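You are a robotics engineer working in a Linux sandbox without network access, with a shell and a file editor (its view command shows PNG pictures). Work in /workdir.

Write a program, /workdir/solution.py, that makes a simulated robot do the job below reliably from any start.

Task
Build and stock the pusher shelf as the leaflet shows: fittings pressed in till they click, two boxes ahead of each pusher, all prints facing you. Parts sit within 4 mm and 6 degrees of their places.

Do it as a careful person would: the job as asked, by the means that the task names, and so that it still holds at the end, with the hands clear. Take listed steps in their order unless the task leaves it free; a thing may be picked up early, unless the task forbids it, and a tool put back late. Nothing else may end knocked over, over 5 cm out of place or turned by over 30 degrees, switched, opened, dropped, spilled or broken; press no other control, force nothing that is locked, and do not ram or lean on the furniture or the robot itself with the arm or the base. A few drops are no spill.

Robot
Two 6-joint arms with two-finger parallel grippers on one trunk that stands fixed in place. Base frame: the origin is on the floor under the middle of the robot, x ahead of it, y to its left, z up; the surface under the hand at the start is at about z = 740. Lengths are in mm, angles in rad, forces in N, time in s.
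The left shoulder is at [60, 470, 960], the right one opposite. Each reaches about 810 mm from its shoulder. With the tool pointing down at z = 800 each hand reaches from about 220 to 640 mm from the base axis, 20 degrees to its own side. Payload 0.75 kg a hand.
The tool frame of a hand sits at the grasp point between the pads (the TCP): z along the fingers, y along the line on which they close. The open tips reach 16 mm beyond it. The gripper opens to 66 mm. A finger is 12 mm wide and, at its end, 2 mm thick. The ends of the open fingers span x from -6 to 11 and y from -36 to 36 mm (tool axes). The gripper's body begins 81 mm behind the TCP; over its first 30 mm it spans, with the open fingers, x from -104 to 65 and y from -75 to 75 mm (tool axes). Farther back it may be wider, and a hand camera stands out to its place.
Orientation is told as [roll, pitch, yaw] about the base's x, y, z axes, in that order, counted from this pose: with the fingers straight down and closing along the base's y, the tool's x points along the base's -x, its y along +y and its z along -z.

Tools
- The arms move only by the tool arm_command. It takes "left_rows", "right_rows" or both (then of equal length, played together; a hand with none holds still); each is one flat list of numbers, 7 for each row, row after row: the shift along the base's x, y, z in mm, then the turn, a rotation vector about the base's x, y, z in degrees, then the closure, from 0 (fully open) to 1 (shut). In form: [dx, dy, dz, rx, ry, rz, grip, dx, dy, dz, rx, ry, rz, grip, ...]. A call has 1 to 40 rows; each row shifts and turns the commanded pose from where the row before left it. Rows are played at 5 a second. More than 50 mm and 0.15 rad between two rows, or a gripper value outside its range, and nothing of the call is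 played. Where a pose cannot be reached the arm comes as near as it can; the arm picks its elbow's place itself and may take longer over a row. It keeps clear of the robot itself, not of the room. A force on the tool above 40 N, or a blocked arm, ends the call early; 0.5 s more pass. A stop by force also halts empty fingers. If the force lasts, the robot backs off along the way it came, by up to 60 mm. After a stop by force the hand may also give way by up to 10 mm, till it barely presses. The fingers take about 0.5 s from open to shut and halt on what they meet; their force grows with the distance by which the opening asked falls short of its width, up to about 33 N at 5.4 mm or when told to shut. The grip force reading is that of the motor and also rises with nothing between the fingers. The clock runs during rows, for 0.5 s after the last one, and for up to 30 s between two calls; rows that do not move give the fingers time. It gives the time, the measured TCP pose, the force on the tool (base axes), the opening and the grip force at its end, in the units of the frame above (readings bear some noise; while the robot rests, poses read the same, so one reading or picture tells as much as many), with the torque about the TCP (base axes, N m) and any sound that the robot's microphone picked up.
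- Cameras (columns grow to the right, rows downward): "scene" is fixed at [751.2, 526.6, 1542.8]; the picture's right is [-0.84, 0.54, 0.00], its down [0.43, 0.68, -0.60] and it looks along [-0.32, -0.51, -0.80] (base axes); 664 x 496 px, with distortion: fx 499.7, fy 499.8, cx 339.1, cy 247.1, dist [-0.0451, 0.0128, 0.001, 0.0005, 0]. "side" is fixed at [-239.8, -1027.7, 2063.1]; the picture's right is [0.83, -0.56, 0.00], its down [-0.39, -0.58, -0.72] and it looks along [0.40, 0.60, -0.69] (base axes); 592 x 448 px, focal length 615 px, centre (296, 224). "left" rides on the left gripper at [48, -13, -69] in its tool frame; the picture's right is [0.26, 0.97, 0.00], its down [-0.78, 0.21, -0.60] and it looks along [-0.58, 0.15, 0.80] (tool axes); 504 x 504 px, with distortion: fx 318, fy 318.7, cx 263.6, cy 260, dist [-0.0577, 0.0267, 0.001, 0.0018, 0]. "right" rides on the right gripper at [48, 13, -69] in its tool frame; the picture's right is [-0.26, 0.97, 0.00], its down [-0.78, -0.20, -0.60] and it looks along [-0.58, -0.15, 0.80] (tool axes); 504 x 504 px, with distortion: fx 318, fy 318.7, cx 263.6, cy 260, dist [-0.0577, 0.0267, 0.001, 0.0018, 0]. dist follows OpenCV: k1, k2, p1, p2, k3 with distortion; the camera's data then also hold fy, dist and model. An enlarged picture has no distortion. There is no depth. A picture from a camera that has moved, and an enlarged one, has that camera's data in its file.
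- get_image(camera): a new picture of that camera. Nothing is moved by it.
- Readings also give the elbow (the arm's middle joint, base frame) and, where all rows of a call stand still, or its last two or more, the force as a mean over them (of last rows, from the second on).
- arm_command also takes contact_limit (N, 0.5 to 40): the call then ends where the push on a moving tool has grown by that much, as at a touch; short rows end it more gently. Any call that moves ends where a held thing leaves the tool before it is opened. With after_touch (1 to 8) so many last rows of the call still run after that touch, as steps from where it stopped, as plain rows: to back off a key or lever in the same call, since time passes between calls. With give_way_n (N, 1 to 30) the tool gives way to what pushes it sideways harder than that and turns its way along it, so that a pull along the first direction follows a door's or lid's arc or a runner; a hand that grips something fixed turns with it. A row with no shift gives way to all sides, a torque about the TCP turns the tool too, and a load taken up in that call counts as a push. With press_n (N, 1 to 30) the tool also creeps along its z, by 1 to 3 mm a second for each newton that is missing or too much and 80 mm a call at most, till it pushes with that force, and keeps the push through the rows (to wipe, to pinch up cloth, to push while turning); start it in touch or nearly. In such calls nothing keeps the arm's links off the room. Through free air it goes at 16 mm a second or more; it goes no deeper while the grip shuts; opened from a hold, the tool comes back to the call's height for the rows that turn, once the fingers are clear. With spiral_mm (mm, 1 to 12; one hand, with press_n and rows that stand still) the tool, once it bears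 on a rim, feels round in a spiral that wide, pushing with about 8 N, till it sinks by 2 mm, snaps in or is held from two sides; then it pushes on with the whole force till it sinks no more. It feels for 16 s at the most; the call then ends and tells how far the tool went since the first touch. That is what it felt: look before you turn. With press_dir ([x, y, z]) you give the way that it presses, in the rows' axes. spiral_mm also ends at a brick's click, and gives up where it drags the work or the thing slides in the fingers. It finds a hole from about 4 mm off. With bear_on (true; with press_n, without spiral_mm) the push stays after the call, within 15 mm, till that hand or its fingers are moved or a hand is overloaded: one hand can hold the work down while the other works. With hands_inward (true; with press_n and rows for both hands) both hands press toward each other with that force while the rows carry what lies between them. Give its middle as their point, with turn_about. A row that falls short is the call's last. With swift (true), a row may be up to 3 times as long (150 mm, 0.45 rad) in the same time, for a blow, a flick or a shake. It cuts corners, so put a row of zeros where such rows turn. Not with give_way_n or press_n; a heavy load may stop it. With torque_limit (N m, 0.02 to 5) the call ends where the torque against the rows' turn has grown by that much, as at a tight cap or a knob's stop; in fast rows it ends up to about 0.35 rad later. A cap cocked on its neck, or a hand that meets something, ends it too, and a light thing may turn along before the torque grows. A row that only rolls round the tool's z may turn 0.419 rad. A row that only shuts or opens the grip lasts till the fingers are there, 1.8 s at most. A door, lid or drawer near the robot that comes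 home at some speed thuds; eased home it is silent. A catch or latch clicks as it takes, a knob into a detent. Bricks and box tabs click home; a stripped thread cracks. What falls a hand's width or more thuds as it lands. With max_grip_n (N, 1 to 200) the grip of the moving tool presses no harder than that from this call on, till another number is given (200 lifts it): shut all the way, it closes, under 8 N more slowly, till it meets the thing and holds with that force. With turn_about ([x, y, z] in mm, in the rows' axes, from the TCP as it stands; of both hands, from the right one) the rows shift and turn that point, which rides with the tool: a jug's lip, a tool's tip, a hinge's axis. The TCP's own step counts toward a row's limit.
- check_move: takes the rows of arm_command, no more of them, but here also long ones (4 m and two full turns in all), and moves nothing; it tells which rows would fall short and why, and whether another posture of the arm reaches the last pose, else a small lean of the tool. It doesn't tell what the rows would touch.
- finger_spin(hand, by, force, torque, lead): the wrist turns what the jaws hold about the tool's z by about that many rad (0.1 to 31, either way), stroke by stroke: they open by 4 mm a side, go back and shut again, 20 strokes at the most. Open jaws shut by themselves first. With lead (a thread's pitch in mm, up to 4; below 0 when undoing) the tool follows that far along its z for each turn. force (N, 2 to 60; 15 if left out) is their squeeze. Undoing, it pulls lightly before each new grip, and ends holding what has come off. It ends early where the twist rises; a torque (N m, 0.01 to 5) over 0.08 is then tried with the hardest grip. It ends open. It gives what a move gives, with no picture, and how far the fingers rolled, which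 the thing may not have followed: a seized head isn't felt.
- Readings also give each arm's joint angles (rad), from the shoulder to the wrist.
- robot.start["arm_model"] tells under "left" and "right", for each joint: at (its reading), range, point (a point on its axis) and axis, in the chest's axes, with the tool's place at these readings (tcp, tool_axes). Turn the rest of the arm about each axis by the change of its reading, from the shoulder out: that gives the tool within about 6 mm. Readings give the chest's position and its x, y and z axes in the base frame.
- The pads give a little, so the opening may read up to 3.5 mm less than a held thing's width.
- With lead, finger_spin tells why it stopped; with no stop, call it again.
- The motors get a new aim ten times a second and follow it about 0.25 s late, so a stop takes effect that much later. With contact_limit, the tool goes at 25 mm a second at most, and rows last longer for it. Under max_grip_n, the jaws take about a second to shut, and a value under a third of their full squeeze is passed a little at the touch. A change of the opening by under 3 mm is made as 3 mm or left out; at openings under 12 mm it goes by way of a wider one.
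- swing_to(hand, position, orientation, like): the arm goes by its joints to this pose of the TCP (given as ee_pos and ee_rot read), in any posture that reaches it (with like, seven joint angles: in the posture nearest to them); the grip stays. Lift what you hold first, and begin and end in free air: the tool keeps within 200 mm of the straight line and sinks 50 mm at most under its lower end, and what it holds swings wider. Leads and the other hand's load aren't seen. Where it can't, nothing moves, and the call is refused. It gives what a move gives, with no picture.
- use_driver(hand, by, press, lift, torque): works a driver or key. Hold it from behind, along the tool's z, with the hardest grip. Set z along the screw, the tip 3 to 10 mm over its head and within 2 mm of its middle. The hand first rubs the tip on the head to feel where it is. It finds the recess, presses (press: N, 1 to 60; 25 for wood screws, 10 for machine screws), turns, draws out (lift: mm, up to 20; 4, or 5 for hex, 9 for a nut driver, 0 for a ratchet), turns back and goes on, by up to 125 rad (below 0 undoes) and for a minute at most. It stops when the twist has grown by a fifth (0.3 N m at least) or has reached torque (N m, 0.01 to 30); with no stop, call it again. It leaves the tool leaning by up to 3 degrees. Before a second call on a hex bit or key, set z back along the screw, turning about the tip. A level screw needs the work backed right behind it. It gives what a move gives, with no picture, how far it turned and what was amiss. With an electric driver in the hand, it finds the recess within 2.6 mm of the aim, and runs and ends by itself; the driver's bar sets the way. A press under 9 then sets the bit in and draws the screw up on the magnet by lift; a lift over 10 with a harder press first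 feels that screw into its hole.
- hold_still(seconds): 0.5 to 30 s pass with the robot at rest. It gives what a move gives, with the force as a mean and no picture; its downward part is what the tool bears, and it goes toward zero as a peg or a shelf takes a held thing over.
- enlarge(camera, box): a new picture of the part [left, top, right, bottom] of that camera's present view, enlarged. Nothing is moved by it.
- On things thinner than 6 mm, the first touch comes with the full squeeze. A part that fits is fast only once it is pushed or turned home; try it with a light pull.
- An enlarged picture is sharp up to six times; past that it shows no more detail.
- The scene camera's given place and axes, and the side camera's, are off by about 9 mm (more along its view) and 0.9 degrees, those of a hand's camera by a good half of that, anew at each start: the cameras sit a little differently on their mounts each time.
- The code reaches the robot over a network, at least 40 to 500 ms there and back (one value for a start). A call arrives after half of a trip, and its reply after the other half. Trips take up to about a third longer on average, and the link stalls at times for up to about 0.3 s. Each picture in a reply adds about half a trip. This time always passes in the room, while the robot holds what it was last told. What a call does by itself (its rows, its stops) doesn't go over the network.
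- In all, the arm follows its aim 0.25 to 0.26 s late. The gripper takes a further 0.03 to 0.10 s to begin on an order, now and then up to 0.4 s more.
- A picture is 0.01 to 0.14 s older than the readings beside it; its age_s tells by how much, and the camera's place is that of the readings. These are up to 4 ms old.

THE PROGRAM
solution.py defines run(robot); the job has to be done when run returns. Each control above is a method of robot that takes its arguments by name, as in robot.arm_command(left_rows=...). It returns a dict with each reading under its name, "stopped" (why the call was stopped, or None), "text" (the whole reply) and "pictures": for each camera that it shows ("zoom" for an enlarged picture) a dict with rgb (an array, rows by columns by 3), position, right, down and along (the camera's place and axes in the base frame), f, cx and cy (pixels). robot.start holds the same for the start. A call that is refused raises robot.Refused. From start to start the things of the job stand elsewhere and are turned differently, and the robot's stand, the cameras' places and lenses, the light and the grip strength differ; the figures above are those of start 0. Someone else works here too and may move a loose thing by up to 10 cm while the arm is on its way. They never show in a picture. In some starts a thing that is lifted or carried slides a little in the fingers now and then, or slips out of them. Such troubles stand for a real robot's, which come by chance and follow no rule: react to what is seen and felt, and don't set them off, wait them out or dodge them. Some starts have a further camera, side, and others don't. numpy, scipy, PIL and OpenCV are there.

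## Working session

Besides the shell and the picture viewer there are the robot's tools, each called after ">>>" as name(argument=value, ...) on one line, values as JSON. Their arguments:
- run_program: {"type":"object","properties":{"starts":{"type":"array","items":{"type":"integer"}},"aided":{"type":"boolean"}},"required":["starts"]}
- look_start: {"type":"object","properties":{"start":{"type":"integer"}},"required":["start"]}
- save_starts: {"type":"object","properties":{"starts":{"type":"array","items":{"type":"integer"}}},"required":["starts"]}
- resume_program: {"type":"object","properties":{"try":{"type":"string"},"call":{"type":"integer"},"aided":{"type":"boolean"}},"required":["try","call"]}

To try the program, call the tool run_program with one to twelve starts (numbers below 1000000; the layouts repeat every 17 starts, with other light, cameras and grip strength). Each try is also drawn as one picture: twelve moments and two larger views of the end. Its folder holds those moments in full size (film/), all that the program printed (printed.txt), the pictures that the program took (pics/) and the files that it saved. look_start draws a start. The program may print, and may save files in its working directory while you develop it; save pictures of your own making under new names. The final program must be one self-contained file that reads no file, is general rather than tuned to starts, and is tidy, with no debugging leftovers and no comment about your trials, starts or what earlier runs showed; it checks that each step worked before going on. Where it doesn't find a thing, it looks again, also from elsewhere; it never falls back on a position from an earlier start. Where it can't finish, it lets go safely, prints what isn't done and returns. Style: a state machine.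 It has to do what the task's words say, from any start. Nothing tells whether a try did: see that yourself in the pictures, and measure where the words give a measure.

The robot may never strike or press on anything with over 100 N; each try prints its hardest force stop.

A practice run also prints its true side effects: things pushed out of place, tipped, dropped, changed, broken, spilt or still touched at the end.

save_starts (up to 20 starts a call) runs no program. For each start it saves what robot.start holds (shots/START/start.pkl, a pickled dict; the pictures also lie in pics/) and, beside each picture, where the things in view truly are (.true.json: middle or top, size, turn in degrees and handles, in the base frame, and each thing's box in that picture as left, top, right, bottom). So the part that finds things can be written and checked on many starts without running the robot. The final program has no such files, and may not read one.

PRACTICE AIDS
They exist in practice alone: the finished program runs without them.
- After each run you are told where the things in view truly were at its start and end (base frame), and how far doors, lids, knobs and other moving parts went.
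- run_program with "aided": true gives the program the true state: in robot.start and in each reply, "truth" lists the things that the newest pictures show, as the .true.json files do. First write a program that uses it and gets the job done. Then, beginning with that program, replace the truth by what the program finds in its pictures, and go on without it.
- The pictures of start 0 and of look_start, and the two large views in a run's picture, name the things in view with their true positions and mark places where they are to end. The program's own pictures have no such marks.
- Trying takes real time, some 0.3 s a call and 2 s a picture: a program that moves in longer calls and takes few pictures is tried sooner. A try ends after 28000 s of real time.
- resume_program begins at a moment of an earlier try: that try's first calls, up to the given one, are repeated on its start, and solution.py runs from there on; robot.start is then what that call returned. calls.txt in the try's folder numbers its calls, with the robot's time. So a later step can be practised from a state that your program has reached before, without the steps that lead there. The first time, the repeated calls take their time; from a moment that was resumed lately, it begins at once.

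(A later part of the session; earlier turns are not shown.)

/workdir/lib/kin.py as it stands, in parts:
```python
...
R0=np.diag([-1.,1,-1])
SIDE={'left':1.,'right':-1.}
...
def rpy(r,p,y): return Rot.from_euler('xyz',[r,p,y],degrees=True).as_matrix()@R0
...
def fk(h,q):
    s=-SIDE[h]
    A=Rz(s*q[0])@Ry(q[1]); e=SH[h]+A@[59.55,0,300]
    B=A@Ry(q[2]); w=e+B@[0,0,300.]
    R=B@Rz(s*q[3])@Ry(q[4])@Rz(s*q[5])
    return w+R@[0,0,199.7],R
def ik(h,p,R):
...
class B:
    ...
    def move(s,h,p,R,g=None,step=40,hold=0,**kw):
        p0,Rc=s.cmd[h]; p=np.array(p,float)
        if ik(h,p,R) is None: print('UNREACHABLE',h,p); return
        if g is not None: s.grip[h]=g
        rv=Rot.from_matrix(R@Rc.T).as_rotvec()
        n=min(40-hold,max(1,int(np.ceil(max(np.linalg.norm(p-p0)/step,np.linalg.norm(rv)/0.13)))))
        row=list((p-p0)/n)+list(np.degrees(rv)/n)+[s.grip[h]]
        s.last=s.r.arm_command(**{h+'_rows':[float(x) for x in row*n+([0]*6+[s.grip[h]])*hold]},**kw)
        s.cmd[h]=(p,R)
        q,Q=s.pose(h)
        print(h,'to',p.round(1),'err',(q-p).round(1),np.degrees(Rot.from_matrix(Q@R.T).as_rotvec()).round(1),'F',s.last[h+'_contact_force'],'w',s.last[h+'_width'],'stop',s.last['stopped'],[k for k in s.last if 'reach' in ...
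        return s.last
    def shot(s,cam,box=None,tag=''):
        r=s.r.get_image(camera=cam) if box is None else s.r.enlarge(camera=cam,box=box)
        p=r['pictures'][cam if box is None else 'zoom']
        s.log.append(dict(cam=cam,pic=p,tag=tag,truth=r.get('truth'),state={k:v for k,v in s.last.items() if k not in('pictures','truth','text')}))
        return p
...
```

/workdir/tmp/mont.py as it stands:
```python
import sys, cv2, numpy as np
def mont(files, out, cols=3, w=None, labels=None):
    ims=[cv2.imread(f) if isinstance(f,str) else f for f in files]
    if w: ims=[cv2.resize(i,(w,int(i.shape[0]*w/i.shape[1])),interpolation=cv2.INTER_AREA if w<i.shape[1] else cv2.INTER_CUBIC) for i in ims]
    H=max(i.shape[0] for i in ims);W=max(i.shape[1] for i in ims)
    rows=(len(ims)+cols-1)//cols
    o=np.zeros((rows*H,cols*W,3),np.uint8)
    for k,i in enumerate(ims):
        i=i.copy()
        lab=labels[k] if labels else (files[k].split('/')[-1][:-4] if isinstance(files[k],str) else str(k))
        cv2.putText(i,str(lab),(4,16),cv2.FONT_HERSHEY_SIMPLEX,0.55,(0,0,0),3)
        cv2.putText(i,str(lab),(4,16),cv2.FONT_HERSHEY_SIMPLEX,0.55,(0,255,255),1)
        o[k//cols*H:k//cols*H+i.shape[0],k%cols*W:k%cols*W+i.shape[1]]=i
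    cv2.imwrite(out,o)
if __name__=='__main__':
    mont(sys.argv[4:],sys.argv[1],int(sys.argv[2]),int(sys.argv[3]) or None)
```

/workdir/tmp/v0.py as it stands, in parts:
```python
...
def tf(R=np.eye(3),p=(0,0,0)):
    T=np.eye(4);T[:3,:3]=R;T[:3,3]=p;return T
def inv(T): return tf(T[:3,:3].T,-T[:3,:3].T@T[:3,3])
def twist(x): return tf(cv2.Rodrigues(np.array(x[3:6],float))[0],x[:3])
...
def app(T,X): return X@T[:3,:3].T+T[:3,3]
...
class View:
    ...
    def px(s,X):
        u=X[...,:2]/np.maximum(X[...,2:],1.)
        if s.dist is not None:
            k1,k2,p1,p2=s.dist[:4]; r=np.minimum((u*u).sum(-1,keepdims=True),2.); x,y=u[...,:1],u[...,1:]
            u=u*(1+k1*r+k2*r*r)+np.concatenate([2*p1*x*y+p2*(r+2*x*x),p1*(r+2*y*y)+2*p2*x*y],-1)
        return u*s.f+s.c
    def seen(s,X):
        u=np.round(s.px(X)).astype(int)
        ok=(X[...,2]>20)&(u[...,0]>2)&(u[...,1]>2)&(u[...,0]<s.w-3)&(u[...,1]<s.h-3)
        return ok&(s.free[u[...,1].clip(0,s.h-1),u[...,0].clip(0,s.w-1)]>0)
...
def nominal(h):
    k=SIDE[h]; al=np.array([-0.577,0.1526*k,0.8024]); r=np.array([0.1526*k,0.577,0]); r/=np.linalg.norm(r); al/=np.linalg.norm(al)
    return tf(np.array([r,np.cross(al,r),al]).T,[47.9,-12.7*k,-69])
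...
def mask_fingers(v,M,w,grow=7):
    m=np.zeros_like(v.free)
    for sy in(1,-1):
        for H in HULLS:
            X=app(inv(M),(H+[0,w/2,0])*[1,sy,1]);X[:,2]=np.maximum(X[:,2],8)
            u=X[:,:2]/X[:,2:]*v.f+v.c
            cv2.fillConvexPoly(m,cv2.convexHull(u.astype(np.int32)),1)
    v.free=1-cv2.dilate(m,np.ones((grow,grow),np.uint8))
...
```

```bash
cd /workdir; cat > lib/exp.py <<'E'
PLAY=np.array([6.5,12,11,3.5,5,7])*1e-3
def FK(h,q): p,R=fk(h,q); return tf(R,p)
def IK(h,T): return ik(h,T[:3,3],T[:3,:3])
class Arm:
    def __init__(s,b,h):
        s.b=b;s.h=h;s.off=np.zeros(6);s.M=nominal(h);s.lead=np.zeros(6);s.g=0.
    @property
    def q(s):
        l=s.b.last;return ik(s.h,np.array(l[s.h+'_ee_pos']),Rot.from_euler('xyz',l[s.h+'_ee_rot']).as_matrix()@R0)
    @property
    def T(s): return FK(s.h,s.q+s.off)
    @property
    def F(s): return np.array(s.b.last[s.h+'_contact_force'])
    @property
    def w(s): return s.b.last[s.h+'_width']
    def rows(s,Q,mm=45,deg=8):
        rows=[]
        for q0,q1 in zip(Q,Q[1:]):
            n=1
            while True:
                P=[FK(s.h,q0+(q1-q0)*k/n) for k in range(n+1)]
                A=np.array([np.r_[b[:3,3]-a[:3,3],np.degrees(Rot.from_matrix(b[:3,:3]@a[:3,:3].T).as_rotvec()),s.g] for a,b in zip(P,P[1:])])
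                if np.linalg.norm(A[:,:3],axis=1).max()<mm and np.linalg.norm(A[:,3:6],axis=1).max()<deg: break
                n+=1
            rows+=list(A)
        return rows
    def send(s,rows,hold=0,**kw):
        rows=list(rows)+[np.r_[np.zeros(6),s.g]]*hold
        for k in range(0,len(rows),40):
            r=s.b.last=s.b.r.arm_command(**{s.h+'_rows':[float(x) for r in rows[k:k+40] for x in r]},**kw)
            s.b.n+=1
            odd={k:v for k,v in r.items() if not k.startswith(('left_','right_','chest','truth','pict','text','time','right joints','left joints')) and v}
            if odd: print('  ',s.b.n,odd)
            if r['stopped']: break
        return r
    def step(s,dq,mm=45,hold=0,path=None,**kw):
        q0=s.q
        want=np.sign(dq)*PLAY*0.8
        extra=np.where((abs(dq)>0.0008)&((want-s.lead)*np.sign(dq)>0),want-s.lead,0)
        Q=[q0,q0+dq+extra] if path is None else [q0]+[q+extra for q in path]
        r=s.send(s.rows(Q,mm),hold,**kw)
        got=s.q-q0
        s.lead=np.where(abs(got)>0.003,np.sign(got)*PLAY,np.clip(s.lead+dq+extra-got,-PLAY,PLAY))
        return r
    def err(s,T):
        E=s.T;return np.r_[T[:3,3]-E[:3,3],np.degrees(Rot.from_matrix(T[:3,:3]@E[:3,:3].T).as_rotvec())]
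    def go(s,T,tol=3,mm=45,line=False,n=8,**kw):
        q=IK(s.h,T)-s.off;path=None
        if line:
            A=s.T;e=s.err(T);k=int(max(np.linalg.norm(e[:3])/min(mm*.9,15),np.linalg.norm(e[3:])/4))+1
            path=[IK(s.h,tf(Rot.from_rotvec(np.radians(e[3:])*i/k).as_matrix()@A[:3,:3],A[:3,3]+e[:3]*i/k))-s.off for i in range(1,k+1)]
        r=s.step(q-s.q,mm,path=path,**kw)
        for i in range(n):
            e=s.err(T)
            if r['stopped'] or (np.linalg.norm(e[:3])<tol and np.linalg.norm(e[3:])<tol*0.6): break
            r=s.step(q-s.q,min(mm,10),**kw)
        return i
    def grip(s,g,**kw):
        s.g=g;return s.send([],1,**kw)
class X:
    def __init__(s,robot):
        s.r=robot;s.last=robot.start;s.log=[];s.n=0;s.A={h:Arm(s,h) for h in SIDE};s.truth=robot.start.get('truth')
    def shot(s,cam,box=None,tag=''):
        r=s.r.get_image(camera=cam) if box is None else s.r.enlarge(camera=cam,box=box);s.n+=1
        p=r['pictures'][cam if box is None else 'zoom'];s.truth=r.get('truth')
        s.log.append(dict(cam=cam,pic=p,tag=tag,n=s.n,truth=r.get('truth'),T={h:a.T for h,a in s.A.items()},state={k:v for k,v in s.last.items() if k not in('pictures','truth','text')}))
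        return p
    def zoom(s,cam,pt,rad,tag=''):
        v=View(s.r.start['pictures'][cam]) if cam in s.r.start.get('pictures',{}) else View(s.shot(cam))
        T=s.A[cam].T@s.A[cam].M if cam in SIDE else v.T
        c=app(inv(T),np.array(pt,float));u=v.px(c);r=max(42,rad/c[2]*v.f[0]);u=np.clip(u,r,[v.w-r,v.h-r])
        return s.shot(cam,[int(u[0]-r),int(u[1]-r),int(u[0]+r),int(u[1]+r)],tag)
    def find(s,name,near=None):
        c=[t for t in s.truth if name in t['name']]
        if near is not None: c.sort(key=lambda t:np.linalg.norm(np.array(t['centre'])[:2]-near[:2]))
        return c[0] if c else None
    def say(s,name,near=None):
        t=s.find(name,near);print('   truth',name,t and (t['centre'],t['yaw'],t['tilt']))
    def save(s): pickle.dump(s.log,open('log.pkl','wb'))
E
cat > mk.sh <<'E'
#!/bin/bash
# mk.sh body.py : experiment program
(cat lib/kin.py; grep -v -e "^sys.path" -e "^from mont" -e "^exec(open" tmp/v0.py; cat lib/exp.py; [ -f lib/cal.py ] && cat lib/cal.py; cat $1) > solution.py
E
chmod +x mk.sh
sed -i 's/^FG=.*/FG=[8.2,-1.4,0,-0.1,2,14.1,14.2,-14.6,3.35,17,17]/' tmp/v0.py
cat > tmp/e.py <<'E'
def run(robot):
    b=X(robot);R=b.A['right'];rng=np.random.default_rng(0)
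    b.A['left'].go(tf(rpy(0,0,0),[300,420,1050.]))
    for p,Q in (([470,-150,900],rpy(0,-10,0)),([350,-350,900],rpy(0,0,40))):
        T=tf(Q,p);o=[]
        for k in range(10):
            T1=T@twist(rng.normal(0,1,6)*[2,2,2,.01,.01,.01]*(1 if k%2 else 5))
            es=[]
            for i in range(6):
                R.step(IK('right',T1)-R.q,10 if k or i else 45);e=R.err(T1);es.append('%.1f/%.1f'%(np.linalg.norm(e[:3]),np.linalg.norm(e[3:])))
            print(*es)
E
./mk.sh tmp/e.py
```

```text
(no output)
```

>>> run_program(starts=[13], aided=true)

```text
start 13: the program ran to its end; ended at 119 s after 122 calls; force stops 0; side effects: none; picture: runs/008_start13/film.png
truly, at the start (base frame, mm): pusher shelf deck middle [525.0, 28.0, 748.0], turned -90.0 degrees; eye cream box middle [394.0, 300.0, 781.0], turned -17.0 degrees; eye cream box middle [477.0, -146.0, 781.0], turned 49.0 degrees; neck cream box middle [330.0, 379.0, 781.0], turned -11.0 degrees; neck cream box middle [346.0, -163.0, 781.0], turned -122.0 degrees; hand cream box middle [400.0, 377.0, 781.0], turned 6.0 degrees; hand cream box middle [370.0, -253.0, 781.0], turned -92.0 degrees; price strip middle [286.0, 49.0, 764.0], turned -91.0 degrees; lane divider middle [592.0, 191.0, 762.0], turned -72.0 degrees; lane divider middle [347.0, 208.0, 745.0], turned 111.0 degrees; lane divider middle [517.0, 286.0, 762.0], turned -113.0 degrees; lane divider middle [722.0, 341.0, 745.0], turned -80.0 degrees; front fence middle [326.0, 48.0, 771.0], turned -91.0 degrees; pusher track middle [590.0, -153.0, 750.0], turned 84.0 degrees; pusher track middle [578.0, -227.0, 750.0], turned -89.0 degrees; pusher track middle [473.0, -310.0, 750.0], turned -67.0 degrees
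truly, at the end (base frame, mm): pusher shelf deck middle [525.0, 28.0, 748.0], turned -90.0 degrees; eye cream box middle [394.0, 300.0, 781.0], turned -17.0 degrees; eye cream box middle [477.0, -146.0, 781.0], turned 49.0 degrees; neck cream box middle [330.0, 379.0, 781.0], turned -11.0 degrees; neck cream box middle [346.0, -163.0, 781.0], turned -122.0 degrees; hand cream box middle [400.0, 377.0, 781.0], turned 6.0 degrees; hand cream box middle [370.0, -253.0, 781.0], turned -92.0 degrees; price strip middle [286.0, 49.0, 764.0], turned -91.0 degrees; lane divider middle [592.0, 191.0, 762.0], turned -72.0 degrees; lane divider middle [347.0, 208.0, 745.0], turned 111.0 degrees; lane divider middle [517.0, 286.0, 762.0], turned -113.0 degrees; lane divider middle [722.0, 341.0, 745.0], turned -80.0 degrees; front fence middle [326.0, 48.0, 771.0], turned -91.0 degrees; pusher track middle [590.0, -153.0, 750.0], turned 84.0 degrees; pusher track middle [578.0, -227.0, 750.0], turned -89.0 degrees; pusher track middle [473.0, -310.0, 750.0], turned -67.0 degrees
5.2/0.5 2.9/0.4 5.0/1.3 3.2/0.6 1.2/0.6 6.1/1.1
0.8/0.2 1.2/0.4 1.4/0.1 2.6/0.6 2.2/0.3 1.6/0.5
0.9/0.3 3.6/0.2 2.3/0.3 1.3/0.3 2.3/0.6 2.1/0.3
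2.6/0.5 4.0/0.9 5.2/0.9 4.9/0.6 1.6/0.5 2.4/0.6
2.2/0.2 6.4/0.5 2.3/0.4 1.2/0.4 2.0/0.8 2.4/0.6
2.6/0.5 1.5/0.6 3.7/0.3 1.8/0.2 2.3/0.3 2.7/0.5
1.7/0.5 5.2/0.9 3.3/0.7 2.9/0.7 0.9/0.5 1.7/0.5
0.8/0.4 1.0/0.3 1.4/0.2 2.4/0.3 2.0/0.2 1.8/0.6
1.6/0.3 1.0/0.3 1.6/0.5 1.2/0.4 1.7/0.5 1.5/0.5
1.3/0.3 4.4/0.1 1.6/0.4 1.0/0.4 2.4/0.2 1.1/0.3
7.6/0.9 2.9/0.6 1.4/0.5 1.0/0.7 1.0/0.4 0.7/0.3
2.0/0.4 1.4/0.3 2.9/0.3 1.9/0.5 0.1/0.4 1.4/0.4
1.6/0.2 0.9/0.1 2.7/0.2 2.4/0.6 1.6/0.6 0.6/0.5
1.6/0.5 1.2/0.3 2.2/0.3 1.9/0.2 2.0/0.6 3.1/0.6
3.7/0.6 0.6/0.4 1.4/0.5 1.0/0.6 2.9/0.5 2.5/0.3
5.6/0.7 2.1/0.7 1.1/0.9 1.6/0.6 2.0/0.3 2.0/0.3
3.5/0.3 1.5/0.2 1.5/0.3 2.5/0.3 2.4/0.5 2.2/0.4
3.5/0.5 1.5/0.4 2.4/0.4 1.6/0.3 1.1/0.5 1.8/0.6
3.4/0.6 1.7/0.7 1.7/0.4 2.3/0.4 3.2/0.5 2.6/0.4
0.4/1.0 0.8/0.8 3.6/0.9 2.4/0.8 1.3/0.4 0.6/0.4
```

```bash
cd /workdir; cat > tmp/e.py <<'E'
def run(robot):
    b=X(robot);R=b.A['right'];rng=np.random.default_rng(0)
    b.A['left'].go(tf(rpy(0,0,0),[300,420,1050.]))
    R.go(tf(rpy(0,-10,0),[450,-180,850]),n=1);q0=R.q;c=q0.copy();out=[]
    d=np.array([1,1,-1,1,1,1])*0.0015
    for s in [0]*4+[1]*26+[0]*3+[-1]*30+[0]*3+[4]*10+[0]*3:
        R.send(R.rows([c,c+d*s]),2);c=c+d*s
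        out.append(np.r_[c-q0,R.q-q0,np.delete(b.last['right_joint angles'],2)-q0,R.F,b.last['time']])
    np.save('id.npy',np.array(out))
E
./mk.sh tmp/e.py
cat > tmp/plot.py <<'E'
import cv2,numpy as np
def plot(series,out=None,W=500,H=260):
    im=np.full((H,W,3),255,np.uint8);lo=min(min(s) for s in series);hi=max(max(s) for s in series)+1e-9
    for s,c in zip(series,[(0,0,0),(0,0,255),(255,0,0),(0,160,0),(0,160,200)]):
        P=np.c_[np.linspace(30,W-5,len(s)),(hi-np.array(s))/(hi-lo)*(H-20)+10].astype(np.int32);cv2.polylines(im,[P],False,c,1,cv2.LINE_AA)
        for p in P: cv2.circle(im,tuple(p),1,c,-1)
    cv2.putText(im,'%.1f'%hi,(0,32),0,.4,(0,0,0));cv2.putText(im,'%.1f'%lo,(0,H-4),0,.4,(0,0,0))
    return im
E
```

```text
(no output)
```

>>> run_program(starts=[13], aided=true)

```text
start 13: the program ran to its end; ended at 102 s after 83 calls; force stops 0; side effects: none; picture: runs/009_start13/film.png
truly, at the start (base frame, mm): pusher shelf deck middle [525.0, 28.0, 748.0], turned -90.0 degrees; eye cream box middle [394.0, 300.0, 781.0], turned -17.0 degrees; eye cream box middle [477.0, -146.0, 781.0], turned 49.0 degrees; neck cream box middle [330.0, 379.0, 781.0], turned -11.0 degrees; neck cream box middle [346.0, -163.0, 781.0], turned -122.0 degrees; hand cream box middle [400.0, 377.0, 781.0], turned 6.0 degrees; hand cream box middle [370.0, -253.0, 781.0], turned -92.0 degrees; price strip middle [286.0, 49.0, 764.0], turned -91.0 degrees; lane divider middle [592.0, 191.0, 762.0], turned -72.0 degrees; lane divider middle [347.0, 208.0, 745.0], turned 111.0 degrees; lane divider middle [517.0, 286.0, 762.0], turned -113.0 degrees; lane divider middle [722.0, 341.0, 745.0], turned -80.0 degrees; front fence middle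 [326.0, 48.0, 771.0], turned -91.0 degrees; pusher track middle [590.0, -153.0, 750.0], turned 84.0 degrees; pusher track middle [578.0, -227.0, 750.0], turned -89.0 degrees; pusher track middle [473.0, -310.0, 750.0], turned -67.0 degrees
truly, at the end (base frame, mm): pusher shelf deck middle [525.0, 28.0, 748.0], turned -90.0 degrees; eye cream box middle [394.0, 300.0, 781.0], turned -17.0 degrees; eye cream box middle [477.0, -146.0, 781.0], turned 49.0 degrees; neck cream box middle [330.0, 379.0, 781.0], turned -11.0 degrees; neck cream box middle [346.0, -163.0, 781.0], turned -122.0 degrees; hand cream box middle [400.0, 377.0, 781.0], turned 6.0 degrees; hand cream box middle [370.0, -253.0, 781.0], turned -92.0 degrees; price strip middle [286.0, 49.0, 764.0], turned -91.0 degrees; lane divider middle [592.0, 191.0, 762.0], turned -72.0 degrees; lane divider middle [347.0, 208.0, 745.0], turned 111.0 degrees; lane divider middle [517.0, 286.0, 762.0], turned -113.0 degrees; lane divider middle [722.0, 341.0, 745.0], turned -80.0 degrees; front fence middle [326.0, 48.0, 771.0], turned -91.0 degrees; pusher track middle [590.0, -153.0, 750.0], turned 84.0 degrees; pusher track middle [578.0, -227.0, 750.0], turned -89.0 degrees; pusher track middle [473.0, -310.0, 750.0], turned -67.0 degrees
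```

```bash
cd /workdir; python3 - <<'E'
import sys;sys.path.insert(0,'tmp')
from plot import *;from mont import mont
A=np.load('runs/009_start13/id.npy')*1000
mont([plot([A[:,j],A[:,6+j],A[:,12+j]]) for j in range(6)],'tmp/a.png',3)
print(np.diff(A[:,-1])[:10])
E
```

```text
[1200. 1200. 1200. 1200. 1300. 1200. 1200. 1200. 1200. 1200.]
```

View /workdir/tmp/a.png

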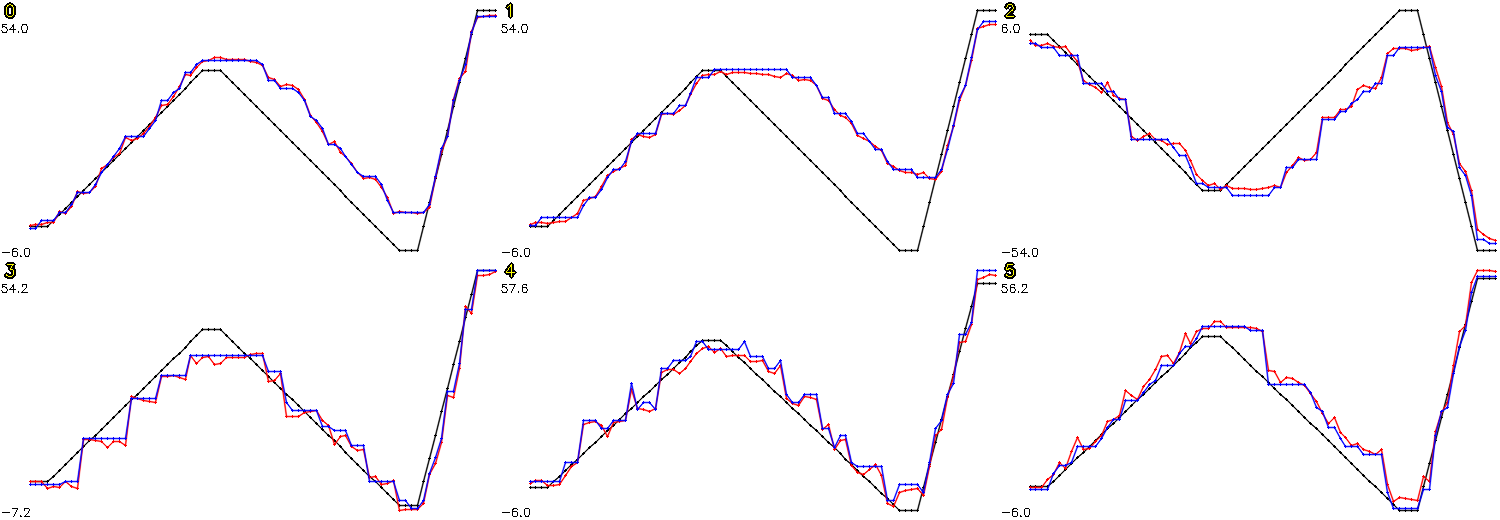

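```bash
cd /workdir
python3 tmp/cal1.py >/dev/null; sed -i "s/^for model in .*/for model in ('off','off g','off g mount','off g mount len'):/" tmp/cal3.py;  python3 tmp/cal3.py | cut -c1-120
cat > tmp/rect.py <<'E'
exec(open('/workdir/tmp/v0.py').read())
O=pickle.load(open('tmp/cal1.pkl','rb'))
S=6;gx,gy=np.meshgrid(np.arange(-120,120,1/S),np.arange(95,-95,-1/S));G=np.stack([gx,gy,0*gx+15.5],-1)
acc=0;cnt=0
for st in (0,2,10,13):
    L=pickle.load(open(f'runs/005_start{st}/log.pkl','rb'))
    for h in SIDE:
        o=O[st,h]
        for r in o['R']:
            e=(inv(o['D'])@r['T'])[:3,3]
            if r['s']<0.8 or np.hypot(*e[:2])>e[2]*0.8: continue
            v=View(L[r['i']]['pic']);mask_fingers(v,o['M'],66)
            X=app(inv(r['T'])@o['D'],G);ok=v.seen(X)
            im=np.log(cv2.remap(v.img,v.px(X).astype(np.float32),None,cv2.INTER_CUBIC).mean(2).clip(1,255)+10)
            im-=np.median(im[ok]);acc=acc+im*ok;cnt=cnt+ok
A=acc/np.maximum(cnt,1);print(cnt.max())
cv2.imwrite('tmp/a.png',np.clip(150+A*350,0,255).astype(np.uint8))
from scipy.signal import find_peaks
def pk(p,x):
    g=gaussian_filter1d(p,1.5,order=1);return [(round(float(x[i]),1),int(np.sign(g[i]))) for i in find_peaks(abs(g),height=0.006)[0]]
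print(pk(A[30*S:140*S].mean(0),gx[0]));print(pk(A[:,95*S:115*S].mean(1),gy[:,0]));print(pk(A[167*S:172*S].mean(0),gx[0])[-5:]);print(pk(A[:,213*S:220*S].mean(1),gy[:,0]))
E
python3 tmp/rect.py
```

```text
off
0 l 2.61 [1.79 1.56 1.08 0.21 0.26 0.15]
0 r 3.02 [1.24 1.75 1.04 0.25 0.17 0.17]
2 l 2.54 [2.12 1.88 0.94 0.3  0.26 0.21]
2 r 2.05 [1.33 1.05 0.37 0.14 0.16 0.12]
10 l 2.44 [2.01 1.66 0.72 0.24 0.28 0.15]
10 r 2.70 [2.07 2.12 1.41 0.27 0.31 0.23]
13 l 2.31 [1.67 1.19 0.49 0.21 0.24 0.16]
13 r 2.85 [1.83 1.56 0.76 0.2  0.28 0.15]
2.5641192623747395
off g
0 l 2.76 [1.54 1.69 0.87 0.27 0.2  0.16] g [ 0.03 -0.05  0.71  0.63 -0.07]
0 r 2.89 [1.   1.56 0.92 0.27 0.17 0.15] g [-0.03  0.02  0.07  0.12  0.14]
2 l 2.59 [2.   1.66 0.77 0.29 0.23 0.22] g [0.   0.06 0.43 0.56 0.05]
2 r 2.04 [1.03 0.98 0.39 0.15 0.12 0.11] g [-0.02 -0.02  0.3   0.34  0.1 ]
10 l 2.27 [2.14 1.41 0.63 0.25 0.29 0.16] g [ 0.02 -0.24  0.21 -0.1  -0.01]
10 r 3.02 [1.93 2.43 1.09 0.34 0.27 0.23] g [0.03 0.02 0.71 0.14 0.18]
13 l 2.36 [1.69 1.13 0.65 0.2  0.22 0.15] g [-0.04  0.02  0.5   0.93  0.27]
13 r 2.43 [1.69 1.45 0.65 0.18 0.23 0.14] g [-0.07  0.11 -0.13 -0.21  0.07]
2.5452816863323804
off g mount
0 l 1.95 [1.26 0.88 0.74 0.18 0.1  0.11] [ 2.07 -0.92 -1.67] [-0.63 -0.    0.  ]
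0 r 2.34 [0.67 1.04 0.34 0.21 0.1  0.06] [ 1.45  1.23 -2.62] [-0.56 -0.11 -0.2 ]
2 l 2.01 [1.25 1.92 0.74 0.27 0.17 0.15] [ 1.82  0.54 -0.93] [-0.35 -0.28 -0.2 ]
2 r 1.67 [0.66 0.86 0.28 0.17 0.11 0.09] [ 0.52  1.34 -0.02] [-0.4  -0.15 -0.07]
10 l 1.79 [1.94 1.45 0.65 0.22 0.28 0.16] [1.08 0.19 0.19] [-0.51 -0.25 -0.13]
10 r 2.70 [1.61 2.01 1.11 0.26 0.15 0.15] [ 2.56 -0.12 -0.17] [-0.49  0.01 -0.06]
13 l 1.88 [1.03 1.03 0.55 0.19 0.1  0.1 ] [-0.48 -1.65 -1.04] [-0.45  0.04  0.12]
13 r 2.10 [0.86 1.73 0.5  0.16 0.15 0.1 ] [ 2.03 -0.43 -0.62] [-0.64  0.01  0.  ]
2.0569792899962556
off g mount len
0 l 1.91 [1.37 1.01 0.63 0.17 0.11 0.1 ] [ 0.51  0.24 -1.3 ]
0 r 1.99 [0.73 1.17 0.5  0.24 0.12 0.05] [ 1.77 -2.15 -1.89]
2 l 1.99 [0.77 1.13 0.42 0.17 0.11 0.07] [ 1.17  2.97 -0.64]
2 r 1.70 [0.71 0.8  0.29 0.09 0.12 0.08] [ 2.05  0.04 -0.23]
10 l 1.79 [1.85 1.41 0.51 0.22 0.26 0.14] [0.62 0.49 0.22]
10 r 2.58 [1.49 1.51 1.21 0.23 0.17 0.15] [ 0.95 -3.02 -0.7 ]
13 l 1.67 [0.88 1.33 0.34 0.23 0.12 0.1 ] [ 3.16  0.45 -0.26]
13 r 1.95 [0.78 1.16 0.38 0.12 0.13 0.09] [ 2.68 -0.7  -0.09]
1.9480248065612735
57
[(-118.2, -1), (-114.0, -1), (-105.7, -1), (-102.0, 1), (-92.8, -1), (-90.7, 1), (-86.0, -1), (-82.2, 1), (-57.0, -1), (-54.7, 1), (-49.7, -1), (-46.5, 1), (-37.2, -1), (-34.5, 1), (-29.7, -1), (-26.7, 1), (-1.3, -1), (1.5, 1), (6.5, -1), (9.0, 1), (18.7, -1), (21.5, 1), (26.5, -1), (28.8, 1), (54.5, -1), (57.7, 1), (62.7, -1), (64.7, 1), (74.3, -1), (77.5, 1), (114.0, 1), (118.7, 1)]
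[(94.5, -1), (91.8, -1), (88.5, -1), (79.0, -1), (75.8, 1), (-59.2, -1), (-62.8, 1), (-67.2, -1), (-71.8, 1), (-79.3, -1), (-82.8, 1), (-88.7, 1), (-92.2, 1), (-93.7, 1)]
[(91.0, -1), (93.8, 1), (105.7, 1), (114.0, 1), (118.8, 1)]
[(94.5, -1), (92.0, -1), (88.5, -1), (-69.5, -1), (-75.7, -1), (-80.0, 1), (-88.7, 1), (-92.3, 1)]
```

View /workdir/tmp/a.png

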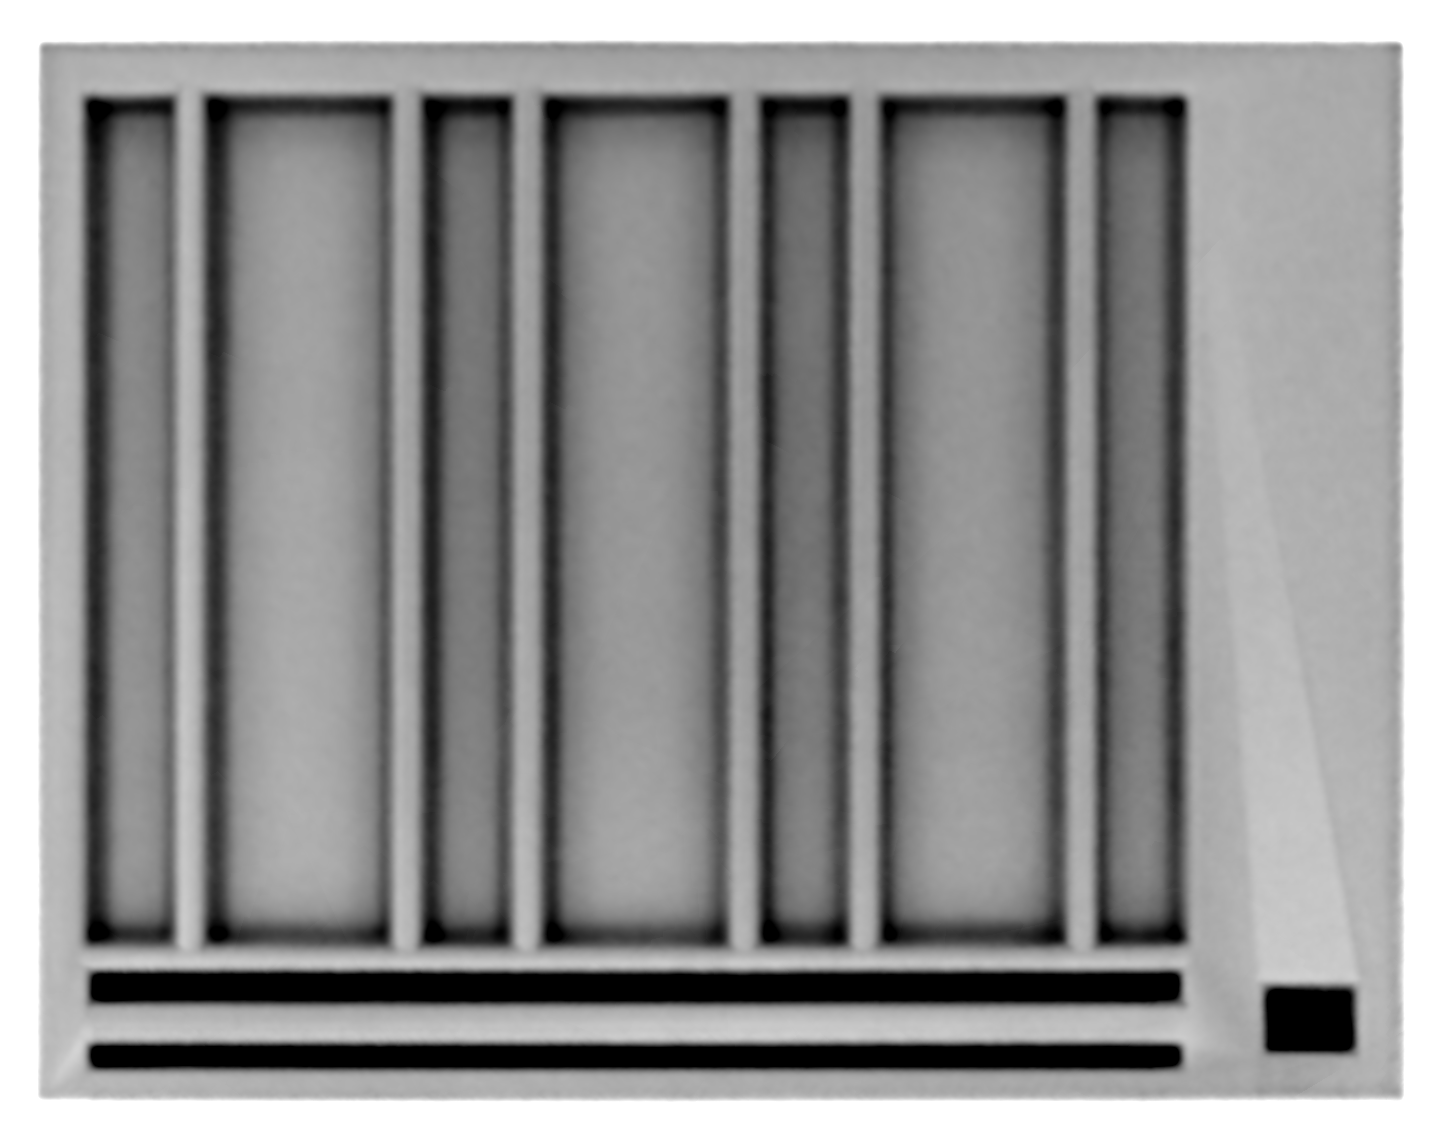

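```bash
cd /workdir; ls; ls runs lib tmp; cat mk.sh
```

```text
lib
mk.sh
pics
runs
shots
solution.py
start0
tmp
lib:
base0.py
exp.py
kin.py

runs:
002_start0
003_start0
004_start0
005_start0
005_start10
005_start13
005_start2
006_start13
007_start13
008_start13
009_start13

tmp:
a.png
b.png
c.png
cal1.pkl
cal1.py
cal2.py
cal3.py
d.png
e.py
fing.py
fing2.py
k.py
m1.py
mont.py
plot.py
rect.py
v0.py
#!/bin/bash
# mk.sh body.py : experiment program
(cat lib/kin.py; grep -v -e "^sys.path" -e "^from mont" -e "^exec(open" tmp/v0.py; cat lib/exp.py; [ -f lib/cal.py ] && cat lib/cal.py; cat $1) > solution.py
```

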